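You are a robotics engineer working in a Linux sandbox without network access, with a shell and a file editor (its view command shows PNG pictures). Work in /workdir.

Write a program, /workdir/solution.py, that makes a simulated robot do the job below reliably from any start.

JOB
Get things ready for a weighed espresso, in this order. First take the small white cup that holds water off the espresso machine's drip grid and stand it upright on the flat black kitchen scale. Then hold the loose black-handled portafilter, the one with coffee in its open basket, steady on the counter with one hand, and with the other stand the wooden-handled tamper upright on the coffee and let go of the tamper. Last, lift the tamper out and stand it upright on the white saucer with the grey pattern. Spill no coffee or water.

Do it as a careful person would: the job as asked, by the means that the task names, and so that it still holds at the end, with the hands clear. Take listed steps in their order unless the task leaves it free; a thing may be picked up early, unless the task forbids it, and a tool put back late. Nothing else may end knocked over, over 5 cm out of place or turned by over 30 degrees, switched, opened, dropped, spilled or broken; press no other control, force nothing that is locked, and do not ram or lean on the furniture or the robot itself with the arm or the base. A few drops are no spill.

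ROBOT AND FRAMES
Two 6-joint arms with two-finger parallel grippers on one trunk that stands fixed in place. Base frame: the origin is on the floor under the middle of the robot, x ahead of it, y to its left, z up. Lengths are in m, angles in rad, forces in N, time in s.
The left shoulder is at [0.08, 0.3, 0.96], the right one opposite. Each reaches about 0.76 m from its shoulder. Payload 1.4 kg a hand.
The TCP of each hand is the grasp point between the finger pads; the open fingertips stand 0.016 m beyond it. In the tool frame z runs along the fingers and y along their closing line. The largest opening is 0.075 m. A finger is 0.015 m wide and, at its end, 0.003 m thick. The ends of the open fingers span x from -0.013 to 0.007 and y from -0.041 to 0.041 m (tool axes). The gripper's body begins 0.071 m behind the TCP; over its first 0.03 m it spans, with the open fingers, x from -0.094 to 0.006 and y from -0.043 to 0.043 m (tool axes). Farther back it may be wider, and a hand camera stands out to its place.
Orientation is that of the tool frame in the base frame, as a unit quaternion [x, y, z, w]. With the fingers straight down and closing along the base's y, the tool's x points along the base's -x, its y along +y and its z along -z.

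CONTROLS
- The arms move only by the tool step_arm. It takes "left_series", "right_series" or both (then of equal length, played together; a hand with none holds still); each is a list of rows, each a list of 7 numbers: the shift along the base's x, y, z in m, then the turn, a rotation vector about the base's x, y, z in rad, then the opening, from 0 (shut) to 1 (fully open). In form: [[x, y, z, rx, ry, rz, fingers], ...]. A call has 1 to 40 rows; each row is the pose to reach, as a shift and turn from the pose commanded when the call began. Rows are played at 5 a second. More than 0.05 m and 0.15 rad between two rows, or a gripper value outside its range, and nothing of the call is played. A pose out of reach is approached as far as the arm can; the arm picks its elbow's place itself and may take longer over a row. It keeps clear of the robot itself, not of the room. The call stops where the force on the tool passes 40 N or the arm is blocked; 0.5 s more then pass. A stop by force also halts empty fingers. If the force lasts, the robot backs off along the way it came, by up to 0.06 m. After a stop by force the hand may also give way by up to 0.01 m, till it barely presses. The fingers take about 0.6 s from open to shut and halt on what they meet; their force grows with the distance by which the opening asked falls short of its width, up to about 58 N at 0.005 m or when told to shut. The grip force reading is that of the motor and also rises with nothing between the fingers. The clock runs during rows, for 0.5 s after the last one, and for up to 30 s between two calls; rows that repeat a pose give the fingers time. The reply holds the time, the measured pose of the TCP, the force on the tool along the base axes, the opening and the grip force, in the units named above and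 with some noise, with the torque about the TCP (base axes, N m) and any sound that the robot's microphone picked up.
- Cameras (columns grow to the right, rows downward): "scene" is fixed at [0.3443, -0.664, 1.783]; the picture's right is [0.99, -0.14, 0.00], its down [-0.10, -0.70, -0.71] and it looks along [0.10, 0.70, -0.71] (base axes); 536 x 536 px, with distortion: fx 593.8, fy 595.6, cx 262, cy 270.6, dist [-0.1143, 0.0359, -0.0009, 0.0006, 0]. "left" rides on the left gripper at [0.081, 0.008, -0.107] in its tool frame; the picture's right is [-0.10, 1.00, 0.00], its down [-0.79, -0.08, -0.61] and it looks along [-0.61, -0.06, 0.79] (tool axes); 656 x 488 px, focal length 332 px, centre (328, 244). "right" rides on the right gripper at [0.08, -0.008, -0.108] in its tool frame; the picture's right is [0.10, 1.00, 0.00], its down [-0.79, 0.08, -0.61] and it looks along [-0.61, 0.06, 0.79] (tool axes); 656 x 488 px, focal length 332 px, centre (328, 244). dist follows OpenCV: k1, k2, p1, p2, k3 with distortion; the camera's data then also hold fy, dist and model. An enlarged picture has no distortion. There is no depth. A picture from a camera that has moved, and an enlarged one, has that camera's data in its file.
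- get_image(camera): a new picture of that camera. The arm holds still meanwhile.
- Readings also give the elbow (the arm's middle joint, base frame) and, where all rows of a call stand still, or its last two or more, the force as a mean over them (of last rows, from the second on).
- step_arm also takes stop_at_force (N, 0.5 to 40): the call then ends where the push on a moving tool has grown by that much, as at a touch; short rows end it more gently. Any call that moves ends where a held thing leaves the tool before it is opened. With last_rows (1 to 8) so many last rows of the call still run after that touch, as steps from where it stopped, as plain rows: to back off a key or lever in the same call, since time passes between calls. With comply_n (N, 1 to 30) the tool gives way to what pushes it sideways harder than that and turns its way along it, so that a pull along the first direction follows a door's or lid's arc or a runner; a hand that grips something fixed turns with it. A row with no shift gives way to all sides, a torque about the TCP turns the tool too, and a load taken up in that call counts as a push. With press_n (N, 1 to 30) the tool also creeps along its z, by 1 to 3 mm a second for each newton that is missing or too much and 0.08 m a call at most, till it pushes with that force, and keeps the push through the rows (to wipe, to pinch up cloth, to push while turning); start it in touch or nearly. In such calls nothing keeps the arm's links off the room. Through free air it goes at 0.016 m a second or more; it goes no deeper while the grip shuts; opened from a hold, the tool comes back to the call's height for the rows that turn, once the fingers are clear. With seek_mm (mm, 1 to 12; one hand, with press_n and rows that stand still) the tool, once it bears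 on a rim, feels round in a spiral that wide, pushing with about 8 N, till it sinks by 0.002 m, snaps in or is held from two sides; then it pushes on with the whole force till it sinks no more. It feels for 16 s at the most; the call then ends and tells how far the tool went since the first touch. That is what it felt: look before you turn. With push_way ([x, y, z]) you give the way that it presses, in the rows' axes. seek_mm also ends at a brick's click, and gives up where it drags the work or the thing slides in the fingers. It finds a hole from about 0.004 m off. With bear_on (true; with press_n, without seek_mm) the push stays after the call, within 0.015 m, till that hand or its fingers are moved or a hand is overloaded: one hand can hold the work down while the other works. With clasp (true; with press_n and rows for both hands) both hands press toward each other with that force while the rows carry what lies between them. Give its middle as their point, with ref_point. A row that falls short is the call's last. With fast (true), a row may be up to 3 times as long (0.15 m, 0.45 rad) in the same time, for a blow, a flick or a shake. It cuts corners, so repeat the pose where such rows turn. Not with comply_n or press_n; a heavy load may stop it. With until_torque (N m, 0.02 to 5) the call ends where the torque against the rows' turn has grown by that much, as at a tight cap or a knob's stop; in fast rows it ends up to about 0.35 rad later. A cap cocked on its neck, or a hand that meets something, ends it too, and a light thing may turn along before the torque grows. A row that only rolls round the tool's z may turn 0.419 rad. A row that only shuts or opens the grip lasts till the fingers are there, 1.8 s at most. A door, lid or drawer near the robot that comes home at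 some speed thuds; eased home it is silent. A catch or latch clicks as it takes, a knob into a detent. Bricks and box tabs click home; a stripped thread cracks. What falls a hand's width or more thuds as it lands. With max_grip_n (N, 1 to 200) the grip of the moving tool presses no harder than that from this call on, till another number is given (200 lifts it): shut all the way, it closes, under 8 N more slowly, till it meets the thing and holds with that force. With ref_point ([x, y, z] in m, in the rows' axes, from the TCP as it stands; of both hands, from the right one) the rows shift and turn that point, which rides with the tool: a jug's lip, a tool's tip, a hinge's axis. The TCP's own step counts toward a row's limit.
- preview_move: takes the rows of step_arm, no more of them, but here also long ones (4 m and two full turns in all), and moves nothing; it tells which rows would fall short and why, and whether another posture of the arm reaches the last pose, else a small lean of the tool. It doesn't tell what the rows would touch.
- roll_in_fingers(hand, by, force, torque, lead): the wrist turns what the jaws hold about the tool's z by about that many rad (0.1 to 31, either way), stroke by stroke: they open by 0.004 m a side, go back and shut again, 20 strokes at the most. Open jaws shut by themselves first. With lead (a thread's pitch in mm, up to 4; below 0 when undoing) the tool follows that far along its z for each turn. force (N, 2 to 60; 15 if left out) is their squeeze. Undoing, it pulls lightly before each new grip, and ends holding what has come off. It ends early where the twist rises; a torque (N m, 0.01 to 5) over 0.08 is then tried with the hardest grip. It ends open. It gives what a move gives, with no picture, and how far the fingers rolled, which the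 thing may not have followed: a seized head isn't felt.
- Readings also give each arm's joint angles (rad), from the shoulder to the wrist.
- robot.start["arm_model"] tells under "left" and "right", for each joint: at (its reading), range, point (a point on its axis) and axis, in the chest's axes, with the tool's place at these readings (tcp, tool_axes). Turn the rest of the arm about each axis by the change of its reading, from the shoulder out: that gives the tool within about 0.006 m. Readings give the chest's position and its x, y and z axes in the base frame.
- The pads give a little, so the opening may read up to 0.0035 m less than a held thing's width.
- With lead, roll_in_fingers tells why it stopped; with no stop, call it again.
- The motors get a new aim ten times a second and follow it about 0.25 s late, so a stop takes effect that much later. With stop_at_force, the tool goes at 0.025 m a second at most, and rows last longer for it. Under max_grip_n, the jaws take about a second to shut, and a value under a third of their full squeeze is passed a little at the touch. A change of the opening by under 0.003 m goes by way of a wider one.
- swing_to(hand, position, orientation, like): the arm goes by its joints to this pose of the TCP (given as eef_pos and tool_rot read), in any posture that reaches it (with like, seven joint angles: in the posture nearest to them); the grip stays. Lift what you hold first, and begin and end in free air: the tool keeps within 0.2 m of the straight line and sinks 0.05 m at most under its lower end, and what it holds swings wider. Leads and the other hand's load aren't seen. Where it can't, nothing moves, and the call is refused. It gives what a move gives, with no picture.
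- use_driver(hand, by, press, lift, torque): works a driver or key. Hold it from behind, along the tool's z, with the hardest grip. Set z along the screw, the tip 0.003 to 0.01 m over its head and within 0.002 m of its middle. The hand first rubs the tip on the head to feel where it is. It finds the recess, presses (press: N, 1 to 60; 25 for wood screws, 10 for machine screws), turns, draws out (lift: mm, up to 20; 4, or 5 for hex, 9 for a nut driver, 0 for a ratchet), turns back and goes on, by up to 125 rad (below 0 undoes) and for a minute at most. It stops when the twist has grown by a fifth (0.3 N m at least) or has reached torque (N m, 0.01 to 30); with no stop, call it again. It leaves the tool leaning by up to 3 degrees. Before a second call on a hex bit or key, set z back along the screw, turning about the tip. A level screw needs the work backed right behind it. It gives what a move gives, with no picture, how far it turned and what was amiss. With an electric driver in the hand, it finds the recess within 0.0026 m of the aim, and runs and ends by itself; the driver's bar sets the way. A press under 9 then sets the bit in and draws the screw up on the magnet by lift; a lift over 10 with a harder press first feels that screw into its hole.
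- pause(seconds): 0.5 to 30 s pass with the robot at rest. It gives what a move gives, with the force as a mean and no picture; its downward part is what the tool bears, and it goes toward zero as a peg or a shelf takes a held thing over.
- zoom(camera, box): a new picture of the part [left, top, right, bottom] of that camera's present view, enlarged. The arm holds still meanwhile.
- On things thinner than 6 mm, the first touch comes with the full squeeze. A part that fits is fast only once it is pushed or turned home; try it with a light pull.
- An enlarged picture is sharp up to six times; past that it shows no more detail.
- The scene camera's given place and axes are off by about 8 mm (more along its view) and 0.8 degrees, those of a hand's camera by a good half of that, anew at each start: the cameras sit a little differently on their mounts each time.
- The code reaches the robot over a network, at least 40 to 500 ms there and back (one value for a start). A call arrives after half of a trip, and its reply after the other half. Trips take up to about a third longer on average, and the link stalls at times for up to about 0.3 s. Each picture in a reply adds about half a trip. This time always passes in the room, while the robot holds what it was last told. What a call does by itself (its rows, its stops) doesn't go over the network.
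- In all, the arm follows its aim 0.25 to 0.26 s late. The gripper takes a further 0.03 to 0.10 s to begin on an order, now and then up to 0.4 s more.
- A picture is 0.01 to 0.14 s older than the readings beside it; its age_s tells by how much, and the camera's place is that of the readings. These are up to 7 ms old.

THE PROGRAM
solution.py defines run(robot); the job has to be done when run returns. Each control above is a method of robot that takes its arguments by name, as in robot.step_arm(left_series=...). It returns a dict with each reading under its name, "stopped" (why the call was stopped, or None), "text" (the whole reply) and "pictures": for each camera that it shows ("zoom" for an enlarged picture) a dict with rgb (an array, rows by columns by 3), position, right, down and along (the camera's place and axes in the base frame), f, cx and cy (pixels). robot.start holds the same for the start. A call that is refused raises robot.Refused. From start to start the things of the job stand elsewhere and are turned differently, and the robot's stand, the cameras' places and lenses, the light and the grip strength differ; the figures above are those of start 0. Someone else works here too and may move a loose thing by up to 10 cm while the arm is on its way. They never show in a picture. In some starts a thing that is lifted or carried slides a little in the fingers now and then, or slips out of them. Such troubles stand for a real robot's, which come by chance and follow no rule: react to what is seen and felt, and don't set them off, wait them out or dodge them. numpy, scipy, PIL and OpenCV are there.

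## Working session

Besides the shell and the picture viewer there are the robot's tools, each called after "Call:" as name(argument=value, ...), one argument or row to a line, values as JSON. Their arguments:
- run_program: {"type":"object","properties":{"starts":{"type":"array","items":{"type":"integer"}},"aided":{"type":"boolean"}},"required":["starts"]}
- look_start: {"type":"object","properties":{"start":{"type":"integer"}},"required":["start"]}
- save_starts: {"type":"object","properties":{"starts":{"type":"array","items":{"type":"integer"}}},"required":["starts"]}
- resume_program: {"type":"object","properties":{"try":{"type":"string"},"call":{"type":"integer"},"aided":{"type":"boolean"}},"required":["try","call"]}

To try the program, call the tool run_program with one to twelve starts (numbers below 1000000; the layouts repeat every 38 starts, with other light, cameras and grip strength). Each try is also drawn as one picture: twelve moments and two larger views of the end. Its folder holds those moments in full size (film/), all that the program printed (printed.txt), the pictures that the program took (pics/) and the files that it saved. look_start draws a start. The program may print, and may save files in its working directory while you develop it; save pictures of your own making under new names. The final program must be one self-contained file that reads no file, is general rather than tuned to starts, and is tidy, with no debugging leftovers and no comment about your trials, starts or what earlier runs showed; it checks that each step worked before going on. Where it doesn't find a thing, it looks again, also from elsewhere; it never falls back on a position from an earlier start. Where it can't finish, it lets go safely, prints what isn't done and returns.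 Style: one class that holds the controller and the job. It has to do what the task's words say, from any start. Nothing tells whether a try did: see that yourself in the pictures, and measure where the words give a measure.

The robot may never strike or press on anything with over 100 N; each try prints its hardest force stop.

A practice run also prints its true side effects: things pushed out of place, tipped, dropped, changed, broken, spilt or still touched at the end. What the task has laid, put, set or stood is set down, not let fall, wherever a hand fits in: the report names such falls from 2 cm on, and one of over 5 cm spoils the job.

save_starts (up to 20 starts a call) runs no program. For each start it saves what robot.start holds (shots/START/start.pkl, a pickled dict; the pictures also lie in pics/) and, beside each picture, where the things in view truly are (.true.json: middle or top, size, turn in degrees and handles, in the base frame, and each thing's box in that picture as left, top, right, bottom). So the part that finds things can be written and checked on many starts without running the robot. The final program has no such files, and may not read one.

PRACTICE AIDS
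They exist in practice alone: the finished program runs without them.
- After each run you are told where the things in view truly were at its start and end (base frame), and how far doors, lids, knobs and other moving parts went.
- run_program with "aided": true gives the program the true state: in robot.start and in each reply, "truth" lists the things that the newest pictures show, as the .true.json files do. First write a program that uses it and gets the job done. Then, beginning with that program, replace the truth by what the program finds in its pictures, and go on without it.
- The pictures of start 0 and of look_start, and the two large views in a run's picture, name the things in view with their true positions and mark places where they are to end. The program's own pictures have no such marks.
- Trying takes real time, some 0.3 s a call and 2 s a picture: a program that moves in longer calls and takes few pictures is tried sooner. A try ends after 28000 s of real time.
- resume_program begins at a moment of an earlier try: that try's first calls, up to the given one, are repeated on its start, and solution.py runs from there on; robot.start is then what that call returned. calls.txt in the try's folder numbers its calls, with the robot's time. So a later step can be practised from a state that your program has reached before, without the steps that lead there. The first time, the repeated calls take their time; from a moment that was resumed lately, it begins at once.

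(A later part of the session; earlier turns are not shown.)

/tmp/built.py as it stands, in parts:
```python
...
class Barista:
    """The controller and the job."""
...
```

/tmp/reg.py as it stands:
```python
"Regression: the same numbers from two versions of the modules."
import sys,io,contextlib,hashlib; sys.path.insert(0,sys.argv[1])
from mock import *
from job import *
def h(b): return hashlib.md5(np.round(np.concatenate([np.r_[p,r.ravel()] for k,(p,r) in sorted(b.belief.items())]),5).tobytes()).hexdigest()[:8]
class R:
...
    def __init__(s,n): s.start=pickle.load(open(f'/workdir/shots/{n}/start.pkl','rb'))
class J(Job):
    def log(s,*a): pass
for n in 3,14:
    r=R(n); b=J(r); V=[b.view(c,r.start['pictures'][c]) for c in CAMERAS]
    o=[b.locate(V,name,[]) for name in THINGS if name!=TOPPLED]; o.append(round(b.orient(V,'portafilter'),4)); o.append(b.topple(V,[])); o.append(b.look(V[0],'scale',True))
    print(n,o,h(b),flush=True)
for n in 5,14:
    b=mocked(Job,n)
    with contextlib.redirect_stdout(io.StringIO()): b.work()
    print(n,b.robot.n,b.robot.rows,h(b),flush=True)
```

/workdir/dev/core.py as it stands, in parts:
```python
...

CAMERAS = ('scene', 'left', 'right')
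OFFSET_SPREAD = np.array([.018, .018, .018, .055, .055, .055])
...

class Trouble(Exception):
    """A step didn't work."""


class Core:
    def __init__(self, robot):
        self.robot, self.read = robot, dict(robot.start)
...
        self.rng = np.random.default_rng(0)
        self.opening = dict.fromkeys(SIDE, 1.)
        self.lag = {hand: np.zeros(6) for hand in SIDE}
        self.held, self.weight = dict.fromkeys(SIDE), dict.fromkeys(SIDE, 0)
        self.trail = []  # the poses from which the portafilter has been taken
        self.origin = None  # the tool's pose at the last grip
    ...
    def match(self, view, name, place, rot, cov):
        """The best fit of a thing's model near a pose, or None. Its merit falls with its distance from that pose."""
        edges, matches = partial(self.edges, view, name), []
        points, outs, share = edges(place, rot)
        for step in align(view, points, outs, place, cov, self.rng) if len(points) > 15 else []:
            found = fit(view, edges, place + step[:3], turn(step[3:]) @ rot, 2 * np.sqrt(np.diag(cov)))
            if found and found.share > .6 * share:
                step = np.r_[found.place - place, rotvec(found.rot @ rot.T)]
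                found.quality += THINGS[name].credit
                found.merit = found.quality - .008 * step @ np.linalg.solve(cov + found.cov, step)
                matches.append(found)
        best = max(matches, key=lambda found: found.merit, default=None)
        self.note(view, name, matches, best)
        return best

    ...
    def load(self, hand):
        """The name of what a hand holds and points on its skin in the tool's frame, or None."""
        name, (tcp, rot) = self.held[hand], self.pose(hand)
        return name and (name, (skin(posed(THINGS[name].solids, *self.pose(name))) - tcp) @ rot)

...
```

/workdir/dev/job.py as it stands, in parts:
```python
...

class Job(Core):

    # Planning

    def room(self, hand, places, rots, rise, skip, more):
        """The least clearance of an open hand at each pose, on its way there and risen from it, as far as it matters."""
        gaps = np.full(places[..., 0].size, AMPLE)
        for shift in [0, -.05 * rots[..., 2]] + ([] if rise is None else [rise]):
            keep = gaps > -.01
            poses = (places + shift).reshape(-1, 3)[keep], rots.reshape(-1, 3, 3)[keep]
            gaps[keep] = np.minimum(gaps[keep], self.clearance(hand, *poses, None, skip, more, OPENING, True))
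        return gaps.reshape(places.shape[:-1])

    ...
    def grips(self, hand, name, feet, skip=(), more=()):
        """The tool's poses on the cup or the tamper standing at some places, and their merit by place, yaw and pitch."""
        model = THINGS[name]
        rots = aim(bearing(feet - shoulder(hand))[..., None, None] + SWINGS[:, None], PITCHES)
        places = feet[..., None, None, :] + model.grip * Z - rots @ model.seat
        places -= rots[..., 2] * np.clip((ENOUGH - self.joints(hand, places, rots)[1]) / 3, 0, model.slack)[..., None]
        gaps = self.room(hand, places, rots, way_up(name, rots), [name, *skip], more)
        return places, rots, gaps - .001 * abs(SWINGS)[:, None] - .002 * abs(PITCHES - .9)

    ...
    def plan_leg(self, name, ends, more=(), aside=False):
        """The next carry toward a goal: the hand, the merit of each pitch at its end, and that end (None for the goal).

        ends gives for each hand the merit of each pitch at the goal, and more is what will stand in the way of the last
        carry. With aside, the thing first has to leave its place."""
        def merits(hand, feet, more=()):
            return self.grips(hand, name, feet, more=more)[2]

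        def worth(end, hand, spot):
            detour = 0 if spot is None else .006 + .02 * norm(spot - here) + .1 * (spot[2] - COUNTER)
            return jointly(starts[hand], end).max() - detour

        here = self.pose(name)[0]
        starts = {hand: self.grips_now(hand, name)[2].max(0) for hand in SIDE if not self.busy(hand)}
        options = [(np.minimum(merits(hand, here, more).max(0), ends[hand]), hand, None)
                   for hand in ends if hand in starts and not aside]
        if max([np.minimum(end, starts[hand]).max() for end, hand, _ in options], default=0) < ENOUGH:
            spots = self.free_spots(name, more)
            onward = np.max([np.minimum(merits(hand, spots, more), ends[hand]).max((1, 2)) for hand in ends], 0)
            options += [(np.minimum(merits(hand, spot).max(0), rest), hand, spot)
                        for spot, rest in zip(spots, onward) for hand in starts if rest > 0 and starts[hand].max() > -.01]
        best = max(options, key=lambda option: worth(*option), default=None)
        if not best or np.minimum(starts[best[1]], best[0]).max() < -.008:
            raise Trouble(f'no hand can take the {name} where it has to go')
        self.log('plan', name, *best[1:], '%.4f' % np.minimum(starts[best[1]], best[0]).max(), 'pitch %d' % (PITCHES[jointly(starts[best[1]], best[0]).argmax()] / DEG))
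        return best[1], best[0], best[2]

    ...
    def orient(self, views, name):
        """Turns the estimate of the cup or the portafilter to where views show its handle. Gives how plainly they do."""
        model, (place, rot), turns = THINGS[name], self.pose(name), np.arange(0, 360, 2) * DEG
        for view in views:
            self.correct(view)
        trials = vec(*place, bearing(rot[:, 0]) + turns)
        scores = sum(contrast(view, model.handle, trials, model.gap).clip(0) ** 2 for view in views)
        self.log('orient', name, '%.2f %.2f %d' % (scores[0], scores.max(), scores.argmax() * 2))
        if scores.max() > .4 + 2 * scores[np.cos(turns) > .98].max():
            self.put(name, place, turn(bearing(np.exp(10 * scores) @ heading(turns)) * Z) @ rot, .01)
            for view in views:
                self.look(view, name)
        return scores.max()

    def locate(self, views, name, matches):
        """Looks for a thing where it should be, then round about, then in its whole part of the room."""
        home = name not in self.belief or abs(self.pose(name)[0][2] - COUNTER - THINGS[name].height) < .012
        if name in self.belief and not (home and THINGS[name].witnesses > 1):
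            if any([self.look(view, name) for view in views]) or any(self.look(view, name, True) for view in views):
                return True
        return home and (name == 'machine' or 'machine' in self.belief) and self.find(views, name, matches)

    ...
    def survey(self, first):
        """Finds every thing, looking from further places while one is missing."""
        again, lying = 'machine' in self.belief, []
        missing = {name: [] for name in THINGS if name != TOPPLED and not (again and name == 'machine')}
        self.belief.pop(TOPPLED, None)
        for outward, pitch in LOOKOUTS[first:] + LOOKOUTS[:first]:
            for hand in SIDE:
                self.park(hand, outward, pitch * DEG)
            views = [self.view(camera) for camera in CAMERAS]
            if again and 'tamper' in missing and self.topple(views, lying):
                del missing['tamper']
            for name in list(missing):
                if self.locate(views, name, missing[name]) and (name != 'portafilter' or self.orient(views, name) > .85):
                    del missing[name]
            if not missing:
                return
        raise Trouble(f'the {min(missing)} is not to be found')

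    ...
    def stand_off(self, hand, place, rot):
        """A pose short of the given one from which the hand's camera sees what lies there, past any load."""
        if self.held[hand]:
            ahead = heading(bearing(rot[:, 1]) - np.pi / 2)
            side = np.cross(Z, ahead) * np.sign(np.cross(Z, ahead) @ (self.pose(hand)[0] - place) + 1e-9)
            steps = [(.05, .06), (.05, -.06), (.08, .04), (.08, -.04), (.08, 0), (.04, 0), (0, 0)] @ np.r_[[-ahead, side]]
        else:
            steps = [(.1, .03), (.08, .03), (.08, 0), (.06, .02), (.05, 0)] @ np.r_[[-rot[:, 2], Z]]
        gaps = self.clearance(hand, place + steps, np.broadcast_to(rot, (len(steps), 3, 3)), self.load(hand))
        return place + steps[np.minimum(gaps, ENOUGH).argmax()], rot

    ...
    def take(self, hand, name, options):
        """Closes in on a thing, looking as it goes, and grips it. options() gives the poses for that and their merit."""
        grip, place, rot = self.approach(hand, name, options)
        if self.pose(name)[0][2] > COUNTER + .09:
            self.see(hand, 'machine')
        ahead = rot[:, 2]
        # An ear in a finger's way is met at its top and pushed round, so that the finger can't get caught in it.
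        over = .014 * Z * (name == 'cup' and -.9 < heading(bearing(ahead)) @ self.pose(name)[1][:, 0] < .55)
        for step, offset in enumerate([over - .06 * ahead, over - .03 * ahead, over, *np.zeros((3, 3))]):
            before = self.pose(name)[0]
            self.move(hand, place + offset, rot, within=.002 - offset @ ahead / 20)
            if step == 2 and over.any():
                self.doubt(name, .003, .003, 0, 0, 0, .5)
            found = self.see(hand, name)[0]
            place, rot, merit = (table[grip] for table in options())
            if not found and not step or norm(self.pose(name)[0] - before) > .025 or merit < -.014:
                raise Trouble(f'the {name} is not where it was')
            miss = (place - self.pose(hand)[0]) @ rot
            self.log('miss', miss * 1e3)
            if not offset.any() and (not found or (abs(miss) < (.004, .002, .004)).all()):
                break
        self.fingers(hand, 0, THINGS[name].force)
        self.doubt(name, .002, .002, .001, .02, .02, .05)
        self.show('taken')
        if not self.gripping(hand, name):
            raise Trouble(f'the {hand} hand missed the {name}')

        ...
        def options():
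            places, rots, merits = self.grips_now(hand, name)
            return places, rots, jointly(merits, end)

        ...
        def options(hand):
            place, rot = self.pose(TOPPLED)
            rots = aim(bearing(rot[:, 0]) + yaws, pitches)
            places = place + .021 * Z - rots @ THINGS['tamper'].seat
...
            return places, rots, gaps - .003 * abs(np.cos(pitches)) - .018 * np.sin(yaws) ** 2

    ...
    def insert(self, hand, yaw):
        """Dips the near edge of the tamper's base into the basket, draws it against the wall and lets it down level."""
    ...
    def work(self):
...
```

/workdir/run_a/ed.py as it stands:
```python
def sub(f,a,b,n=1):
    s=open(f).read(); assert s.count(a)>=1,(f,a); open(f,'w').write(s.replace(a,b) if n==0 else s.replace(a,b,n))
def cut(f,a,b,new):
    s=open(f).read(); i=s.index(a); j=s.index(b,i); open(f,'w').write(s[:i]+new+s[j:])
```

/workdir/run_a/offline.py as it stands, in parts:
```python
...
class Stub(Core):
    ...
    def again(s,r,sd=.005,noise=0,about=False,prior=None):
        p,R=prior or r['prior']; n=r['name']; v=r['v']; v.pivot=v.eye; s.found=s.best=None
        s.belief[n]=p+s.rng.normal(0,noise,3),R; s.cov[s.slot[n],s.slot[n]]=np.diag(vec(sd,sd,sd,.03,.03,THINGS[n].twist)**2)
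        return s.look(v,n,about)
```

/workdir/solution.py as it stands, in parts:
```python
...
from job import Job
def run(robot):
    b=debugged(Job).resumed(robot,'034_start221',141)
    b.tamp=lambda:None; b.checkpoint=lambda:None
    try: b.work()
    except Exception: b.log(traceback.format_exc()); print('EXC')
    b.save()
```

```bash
            self.put(name, np.r_[place[:2], self.surface(name)], rot, .03)
            self.doubt(name, 0, 0, .02, .2, .2, 0)
        self.fingers(hand, OPENING)
        tcp, rot = self.pose(hand)
        self.move(hand, tcp - .055 * rot[:, 2], within=.006)
        if name:
            self.confirm(name, hand, 'scene')
        self.show('stood')

    # Carrying

    def carrying(self, hand, place, yaw, lean=0):
        """The tool's pose that brings its load to a place, upright but for a lean, with the closing line at a yaw."""
        (tcp, rot), (foot, axes) = self.pose(hand), self.pose(self.held[hand])
        change = turn(np.cross(axes[:, 2], Z))
        change = turn(lean * heading(yaw)) @ turn((yaw - bearing(change @ rot[:, 1])) * Z) @ change
        return place + change @ (tcp - foot), change @ rot

    def carry(self, hand, goal):
        """Carries a load to the pose goal(), stopping now and then to see how it sits."""
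        for _ in range(8):
            chain, rest = self.way(hand, goal()), .2
            for k, (a, b) in enumerate(zip(chain, chain[1:])):
                if stride(a, b) > rest + .03:
                    chain = chain[:k + 1] + [*zip(*between(a, b, [max(rest, 0) / stride(a, b)]))]
                    break
                rest -= stride(a, b)
            self.follow(hand, chain, .014)
            self.mind(hand)
            if stride(self.pose(hand), goal()) < .025:
                return
        raise Trouble(f'the {self.held[hand]} does not get there')

    def set_ways(self, hand, targets):
        """For each of some places: the merit of standing the held thing there, and the yaw and lean that this takes."""
        name = self.held[hand]
        pitch = abs(PITCHES + np.arcsin(self.pose(hand)[1][:, 2] @ self.pose(name)[1][:, 2])).argmin()
        _, rots, merits = self.grips(hand, name, targets, more=self.neighbour(hand))
        merits = merits[..., pitch:pitch + (4 if name == 'cup' else 1)]
        merits = merits - .003 * np.arange(merits.shape[-1])
        best = [np.unravel_index(merit.argmax(), merit.shape) for merit in merits]
        ways = [(bearing(rot[swing, 0, :, 1]), PITCHES[steps] - PITCHES[0]) for rot, (swing, steps) in zip(rots, best)]
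        return merits.max((1, 2)), ways

    def bring(self, hand, target, height, support=None, lean=0):
        """Carries the cup or the tamper to above target(), looking at its support on the way.

        Gives the yaw and lean at which it is to go down."""
        for _ in range(3):
            planned = target()
            (merit,), (way,) = self.set_ways(hand, planned[None])
            way = way[0], way[1] + lean
            self.log('bring', np.array(way) / DEG, '%.4f' % merit)
            if merit < -.008:
                break
            if support:
                self.carry(hand, lambda: self.stand_off(hand, *self.carrying(hand, planned + height * Z, *way)))
                self.confirm(support, hand, 'scene', OTHER[hand])
            if norm(target() - planned) < .025:
                self.carry(hand, lambda: self.carrying(hand, target() + height * Z, *way))
                return way
        raise Trouble(f'the {hand} hand has no room to set the {self.held[hand]} down')

    def lower(self, hand, target, way, *marks):
        """Sets the load down at target() and lets go."""
        for _ in range(3):
            self.move(hand, *self.carrying(hand, target() + .009 * Z, *way), pace=.005, within=.0025)
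            self.mind(hand, *marks)
            miss = self.pose(self.held[hand])[0] - target()
            if norm(miss[:2]) < .004:
                break
        self.touch_down(hand, miss[2])
        self.let_go(hand)

    def stand(self, hand, spot):
        """Carries the cup or the tamper to a free spot and leaves it there."""
        self.lower(hand, lambda: spot, self.bring(hand, lambda: spot, .02))

    def on(self, support):
        """Where a thing is to stand on a support."""
        place, rot = self.pose(support)
        return place + rot @ SEATS[support]

    def relocate(self, name, support):
        """Stands the cup or the tamper on a support, by way of other places where one grip doesn't serve."""
        target = partial(self.on, support)
        for _ in range(4):
            if norm(self.pose(name)[0] - target()) < (.035 if name == 'cup' else .014):
                return
            self.inspect(name)
            ends = {hand: self.grips(hand, name, target())[2].max(0) for hand in SIDE}
            if name == 'cup':
                ends = {hand: leaning(merit) for hand, merit in ends.items()}
            hand, end, spot = self.plan_leg(name, ends)
            if not self.busy(OTHER[hand]):
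                self.park(OTHER[hand])
            self.pick(hand, name, end)
            if self.busy(OTHER[hand]):
                self.let_go(OTHER[hand])
                self.park(OTHER[hand])
            if spot is None:
                self.lower(hand, target, self.bring(hand, target, .025, support), support)
            else:
                self.stand(hand, spot)
        raise Trouble(f'the {name} does not stand on the {support}')

    def stand_up(self):
        """Lifts the toppled tamper by its knob, held so lightly that it swings upright, and sets it down."""
        def options(hand):
            place, rot = self.pose(TOPPLED)
            rots = aim(bearing(rot[:, 0]) + yaws, pitches)
            places = place + .021 * Z - rots @ THINGS['tamper'].seat
            gaps = self.room(hand, places, rots, rot @ rise, [TOPPLED], posed(THINGS[TOPPLED].solids[:1], place, rot))
            return places, rots, gaps - .003 * abs(np.cos(pitches)) - .018 * np.sin(yaws) ** 2

        yaws, pitches = grid(np.radians(np.r_[-36:37:9, 144:217:9]), np.arange(30, 151, 5) * DEG)
        rise = vec(.03, 0, .062)
        hand = max(SIDE, key=lambda hand: options(hand)[2].max())
        self.park(OTHER[hand])
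        self.take(hand, TOPPLED, partial(options, hand))
        tcp, rot = self.pose(hand)[0], self.belief.pop(TOPPLED)[1]
        self.put('tamper', tcp - THINGS['tamper'].grip * Z, rot, .005)
        self.held[hand] = 'tamper'
        self.move(hand, tcp + rot @ rise, pace=.004)
        self.show('hung')
        self.touch_down(hand, self.pose('tamper')[0][2] - self.surface('tamper'))
        self.let_go(hand)

    # The portafilter

    def grasp_handle(self, hand, grip):
        """Takes hold of the portafilter's handle with a planned grip."""
        def options():
            places, rots, merits = self.handle_room(hand, *self.pose('portafilter'))
            if stride(self.pose('portafilter'), planned) > .04:
                raise Trouble('the portafilter is not where it was')
            return places[[grip]], rots[[grip]], merits[[grip]]

        planned = self.pose('portafilter')
        self.park(OTHER[hand])
        self.take(hand, 'portafilter', options)

    def lay(self, hand, place, rot):
        """Carries the portafilter to a pose and sets it down.

        The hand keeps the slant that it had at the grip, so that the counter sets a drooping basket right."""
        def goal(height):
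            (tcp, axes), (middle, frame), (origin, slant) = self.pose(hand), self.pose('portafilter'), self.origin
            yaw = bearing(rot[:, 0]) - bearing(frame[:, 0]) + bearing(axes[:, 1]) - bearing(slant[:, 1])
            slant = turn(yaw * Z) @ slant
            tcp = np.r_[(place + slant @ axes.T @ (tcp - middle))[:2], origin[2] + height]
            short = np.clip((.004 - self.joints(hand, tcp, slant)[1]) / 3, 0, .012)
            return tcp - short * heading(bearing(tcp - shoulder(hand))), slant

        self.carry(hand, lambda: goal(THINGS['portafilter'].lift[1]))
        self.move(hand, *goal(.008), pace=.005)
        self.mind(hand)
        self.touch_down(hand, self.pose(hand)[0][2] - self.origin[0][2])
        self.let_go(hand)

    def shift(self, hand, grip, place, rot):
        """Moves the portafilter to a pose and keeps in mind where it lay."""
        self.grasp_handle(hand, grip)
        self.trail.append(self.pose('portafilter'))
        self.lift(hand, 'portafilter')
        self.lay(hand, place, rot)

    def tamp(self):
        """Makes room if need be, takes hold of the portafilter, and stands the tamper on the coffee."""
        for _ in range(6):
            plan = self.plan_tamp()
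            if plan.shift and not plan.blocked:
                self.shift(*plan.shift)
                continue
            hand, end, spot = self.plan_leg('tamper', plan.ends, plan.body, bool(plan.shift))
            if spot is None:
                break
            self.park(OTHER[hand])
            self.pick(hand, 'tamper', end)
            self.stand(hand, spot)
        if plan.shift or spot is not None:
            raise Trouble('the tamper stands in the way')
        self.grasp_handle(plan.hand, plan.grip)
        self.pick(hand, 'tamper', end)
        self.insert(hand, self.bring(hand, partial(self.on, 'portafilter'), .036, 'portafilter', -10 * DEG)[0])
        self.let_go(hand)
        if not self.seated():
            raise Trouble('the tamper does not stand on the coffee')

    def seated(self):
        """Whether the tamper stands upright in the basket, well below its rim."""
        (foot, axes), (middle, frame) = self.pose('tamper'), self.pose('portafilter')
        self.log('REL', (foot - middle) * 1e3, (self.true('tamper')[0] - self.true('portafilter')[0]) * 1e3 if self.tap.T else '')
        upright = axes[:, 2] @ frame[:, 2] > np.cos(7 * DEG)
        return upright and norm((foot - middle)[:2]) < .012 and foot[2] < middle[2] - .005

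    def insert(self, hand, yaw):
        """Dips the near edge of the tamper's base into the basket, draws it against the wall and lets it down level."""
        def over(ahead, height, lean):
            foot = self.pose('portafilter')[0] + ahead * heading(yaw - np.pi / 2) + height * Z
            return self.carrying(hand, foot, yaw, lean * DEG)

        for _ in range(4):
            for height in .015, .01, .01, .01, .01:
                self.move(hand, *over(.005, height, -10), pace=.005, within=.002)
                seen = all(self.mind(hand, 'portafilter'))
                miss = self.pose(hand)[0] - over(.005, .01, -10)[0]
                if seen and norm(miss[:2]) < .0025 and miss[2] < .004:
                    break
            dip = over(.005, -.002, -10), over(-.004, -.005, -10), over(-.003, -.011, 0), over(0, -.011, 0)
            self.follow(hand, [self.pose(hand), *dip], .0025)
            self.show('in')
            self.touch_down(hand, 0)
            seen = all(self.mind(hand, 'portafilter'))
            if seen and not self.seated():
                self.send(hand, np.zeros((2, 7)), press_n=4, seek_mm=4, push_way=[0, 0, -1])
                seen = all(self.mind(hand, 'portafilter'))
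            if seen and self.seated():
                return
            self.move(hand, self.pose(hand)[0] + .02 * Z, pace=.004)
        raise Trouble('the tamper does not go into the basket')

    def put_back(self):
        """Returns the portafilter to where it lay at first, if need be by way of the place where it lay next."""
        for _ in range(4):
            poses = self.pose('portafilter'), *self.trail[:1]
            ends = [place + np.outer((0, .09), rot[:, 0]) for place, rot in poses]
            off = ends[0] - ends[-1]
            self.log('off', off)
            if norm(off).max() < .038 and norm(off[1] - off[0]) < .033:
                return
            shift = self.plan_return(*self.trail[0]) or self.trail[1:] and self.plan_return(*self.trail[1])
            if not shift:
                break
            self.shift(*shift)
        raise Trouble('no hand can put the portafilter back')

    # The job

    def surface(self, name):
        """The height at which a thing comes to stand where it is."""
        below = np.r_[self.pose(name)[0][:2], COUNTER + .01]
        for support, height in ('machine', .1), ('scale', .018), ('saucer', .005), ('portafilter', -.009):
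            if support != name and distance(posed(THINGS[support].solids, *self.pose(support))[0], below) < 0:
                return self.pose(support)[0][2] + height
        return COUNTER + THINGS[name].height * (name == 'portafilter')

    def put_down(self, hand):
        """Sets a load down at a good place near by."""
        name = self.held[hand]
        if name == 'portafilter':
            self.lay(hand, *self.trail[-1])
        else:
            spots = self.free_spots(name)
            merits = np.minimum(self.set_ways(hand, spots)[0], ENOUGH) - .03 * norm(spots - self.pose(name)[0])
            self.stand(hand, spots[merits.argmax()])

    def free_hands(self):
        """Lets go of everything; a load is first set down near by or, failing that, on what lies under it."""
        for hand in sorted(SIDE, key=lambda hand: not self.held[hand]):
            name = self.held[hand]
            with suppress(*self.troubles):
                if self.gripping(hand, self.held[hand]):
                    self.put_down(hand)
            with suppress(*self.troubles):
                if self.gripping(hand, self.held[hand]):
                    self.touch_down(hand, self.pose(name)[0][2] - self.surface(name))
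            with suppress(*self.troubles):
                if self.busy(hand):
                    self.let_go(hand)

    def work(self):
        """Does the steps in their order. After any trouble it frees its hands, looks round and takes that step again."""
        steps = [('standing the cup on the scale', partial(self.relocate, 'cup', 'scale')),
                 ('standing the tamper on the coffee', self.tamp),
                 ('standing the tamper on the saucer', partial(self.relocate, 'tamper', 'saucer')),
                 ('putting the portafilter back', self.put_back)]
        failures, lost = 0, True
        while steps and failures < 7:
            try:
                if lost:
                    self.free_hands()
                    self.survey(max(0, failures - 1))
                    if TOPPLED in self.belief:
                        self.stand_up()
                steps[0][1]()
                steps, failures, lost = steps[1:], 0, False
            except self.troubles as trouble:
                print(f'Trouble with {steps[0][0]}: {trouble}.')
                self.log('TROUBLE', trouble)
                failures, lost = failures + 1, True
        self.free_hands()
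        for hand in SIDE:
            with suppress(*self.troubles):
                self.park(hand)
        for what, _ in steps if self.trail else steps[:-1]:
            print(f'Not done: {what}.')
EOF
python - <<'EOF'
import sys; sys.path.insert(0,'/workdir/dev')
from ed import *
sub('/workdir/dev/core.py',"        self.rng = np.random.default_rng(0)\n","        self.troubles = Trouble, robot.Refused, ValueError, np.linalg.LinAlgError\n        self.rng = np.random.default_rng(0)\n")
sub('/workdir/dev/debug.py',"not in('logf','tap','recs','robot','ck')","not in('logf','tap','recs','robot','ck','troubles')")
sub('/workdir/dev/debug.py',"        os.makedirs('fits',exist_ok=True); s.recs=[]\n        old","        os.makedirs('fits',exist_ok=True); s.recs=[]; s.troubles=Trouble,robot.Refused,ValueError\n        old")
sub('/tmp/reg.py',"class R:\n","class R:\n    Refused=KeyError\n")
EOF
grep -n Refused dev/mock.py; awk 'length>120 && !/self\.log\(/{print FILENAME": "FNR": "length}' dev/{geo,see,things,core,job}.py; OMP_NUM_THREADS=1 python /tmp/reg.py /workdir/dev; cat /tmp/reg_old.txt
```

```text
5:    Refused=ValueError
dev/see.py: 243: 123
dev/job.py: 50: 121
dev/job.py: 67: 121
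dev/job.py: 114: 122
dev/job.py: 256: 121
dev/job.py: 297: 121
dev/job.py: 320: 122
dev/job.py: 346: 121
dev/job.py: 689: 121
3 [True, True, True, True, True, False, np.float32(1.4414), False, True] c95c2c47
14 [True, True, True, True, True, False, np.float32(1.1277), False, True] 09e62ede
5 86 846 e6a81209
14 100 961 e9548b02
3 [True, True, True, True, True, False, np.float32(1.4414), False, True] c95c2c47
14 [True, True, True, True, True, False, np.float32(1.1277), False, True] 09e62ede
5 86 846 e6a81209
14 100 961 e9548b02
```

```bash
cd /workdir; python - <<'EOF'
import sys; sys.path.insert(0,'/workdir/dev')
from ed import *
f='/workdir/dev/job.py'
sub(f,'"""The least clearance of an open hand at each pose, on its way there and risen from it, as far as it matters."""','"""The least clearance of an open hand at each pose, short of it and risen from it, as far as it matters."""')
sub(f,'''"""The tool's poses on the cup or the tamper standing at some places, and their merit by place, yaw and pitch."""''','''"""The tool's poses on the cup or tamper standing at some places, and their merit by place, yaw and pitch."""''')
sub(f,'''            options += [(np.minimum(merits(hand, spot).max(0), rest), hand, spot)
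                        for spot, rest in zip(spots, onward) for hand in starts if rest > 0 and starts[hand].max() > -.01]
''','''            able = [hand for hand in starts if starts[hand].max() > -.01]
            options += [(np.minimum(merits(hand, spot).max(0), rest), hand, spot)
                        for spot, rest in zip(spots, onward) for hand in able if rest > 0]
''')
sub(f,'"""Turns the estimate of the cup or the portafilter to where views show its handle. Gives how plainly they do."""','"""Turns the estimate of the cup or portafilter to where views show its handle. Gives how plainly they do."""')
sub(f,'''                if self.locate(views, name, missing[name]) and (name != 'portafilter' or self.orient(views, name) > .85):
''','''                found = self.locate(views, name, missing[name])
                if found and (name != 'portafilter' or self.orient(views, name) > .85):
''')
sub(f,'''            steps = [(.05, .06), (.05, -.06), (.08, .04), (.08, -.04), (.08, 0), (.04, 0), (0, 0)] @ np.r_[[-ahead, side]]
        else:
            steps = [(.1, .03), (.08, .03), (.08, 0), (.06, .02), (.05, 0)] @ np.r_[[-rot[:, 2], Z]]
''','''            steps = np.array([(5, 6), (5, -6), (8, 4), (8, -4), (8, 0), (4, 0), (0, 0)]) / 100 @ [-ahead, side]
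        else:
            steps = np.array([(10, 3), (8, 3), (8, 0), (6, 2), (5, 0)]) / 100 @ [-rot[:, 2], Z]
''')
sub(f,'"""Closes in on a thing, looking as it goes, and grips it. options() gives the poses for that and their merit."""','"""Closes in on a thing, looking as it goes, and grips it. options() gives the grips and their merit."""')
sub(f,'"""Does the steps in their order. After any trouble it frees its hands, looks round and takes that step again."""','"""Does the steps in their order. After trouble it frees its hands, looks round and takes that step again."""')
EOF
cat > build.py <<'EOF'
"Assembles the single-file program from the development modules."
import re, sys
src = {n: open(f'/workdir/dev/{n}.py').read() for n in ('geo', 'see', 'things', 'core', 'job')}
def body(s): return re.sub(r'^(from \S+ import .*|import .*)\n', '', s, flags=re.M).strip('\n') + '\n'
src = {n: body(s) for n, s in src.items()}
core_top, core_class = src['core'].split('class Core:\n')
job_top, job_class = src['job'].split('class Job(Core):\n')
HEAD = '''"""Gets things ready for a weighed espresso.

The cup goes from the drip grid onto the scale. One hand then holds the portafilter while the other stands the tamper
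on the coffee and lets go, and last the tamper goes onto the saucer. Things are found by laying edge models on the
pictures, and every grip and path is chosen by the room that it leaves round the arms and their load.
"""
from contextlib import suppress
from functools import partial
from itertools import combinations, product
from types import SimpleNamespace

import cv2
import numpy as np
from scipy.sparse.csgraph import dijkstra
from scipy.spatial.transform import Rotation

'''
text = (HEAD + src['geo'] + '\n\n' + src['see'] + '\n\n' + src['things'] + '\n\n' + core_top.split('class Trouble')[0].rstrip('\n') + '\n\n\n' + job_top.rstrip('\n')
        + '\n\n\nclass Trouble' + core_top.split('class Trouble')[1] + 'class Barista:\n    """The controller and the job."""\n\n' + core_class + job_class
        + '\n\ndef run(robot):\n    Barista(robot).work()\n')
text = re.sub(r'    def note\(self, \*a\):\n        pass\n\n', '', text)
text = re.sub(r'^ *self\.(log|show|note)\(.*\n', '', text, flags=re.M)
text = re.sub(r',\n *dbg=.*\n', ')\n', text)
text = re.sub(r" *rgb=picture\['rgb'\],\n", '', text)
text = text.replace('''        best = max(matches, key=lambda found: found.merit, default=None)
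        return best
''', '''        return max(matches, key=lambda found: found.merit, default=None)
''')
compile(text, 'solution.py', 'exec')
open(sys.argv[1], 'w').write(text)
print(len(text.splitlines()), 'lines,', sum(len(l) > 120 for l in text.splitlines()), 'long')
EOF
python - <<'EOF'
import sys; sys.path.insert(0,'/workdir/dev')
from ed import *
sub('/workdir/dev/core.py',"CAMERAS = (","# The cameras, how far each joint's reading may be off, and the outline of a finger in the tool's frame\n\nCAMERAS = (")
EOF
python build.py solution.py; cp solution.py bak/solution_v1.py; python -m pyflakes solution.py 2>&1 | head; grep -n "self\.\(log\|show\|note\|tap\|true\)\|dbg\|open(" solution.py; OMP_NUM_THREADS=1 python /tmp/reg.py /workdir/dev
```

```text
1687 lines, 0 long
python3.13: No module named pyflakes
3 [True, True, True, True, True, False, np.float32(1.4414), False, True] c95c2c47
14 [True, True, True, True, True, False, np.float32(1.1277), False, True] 09e62ede
5 86 846 e6a81209
14 100 961 e9548b02
```

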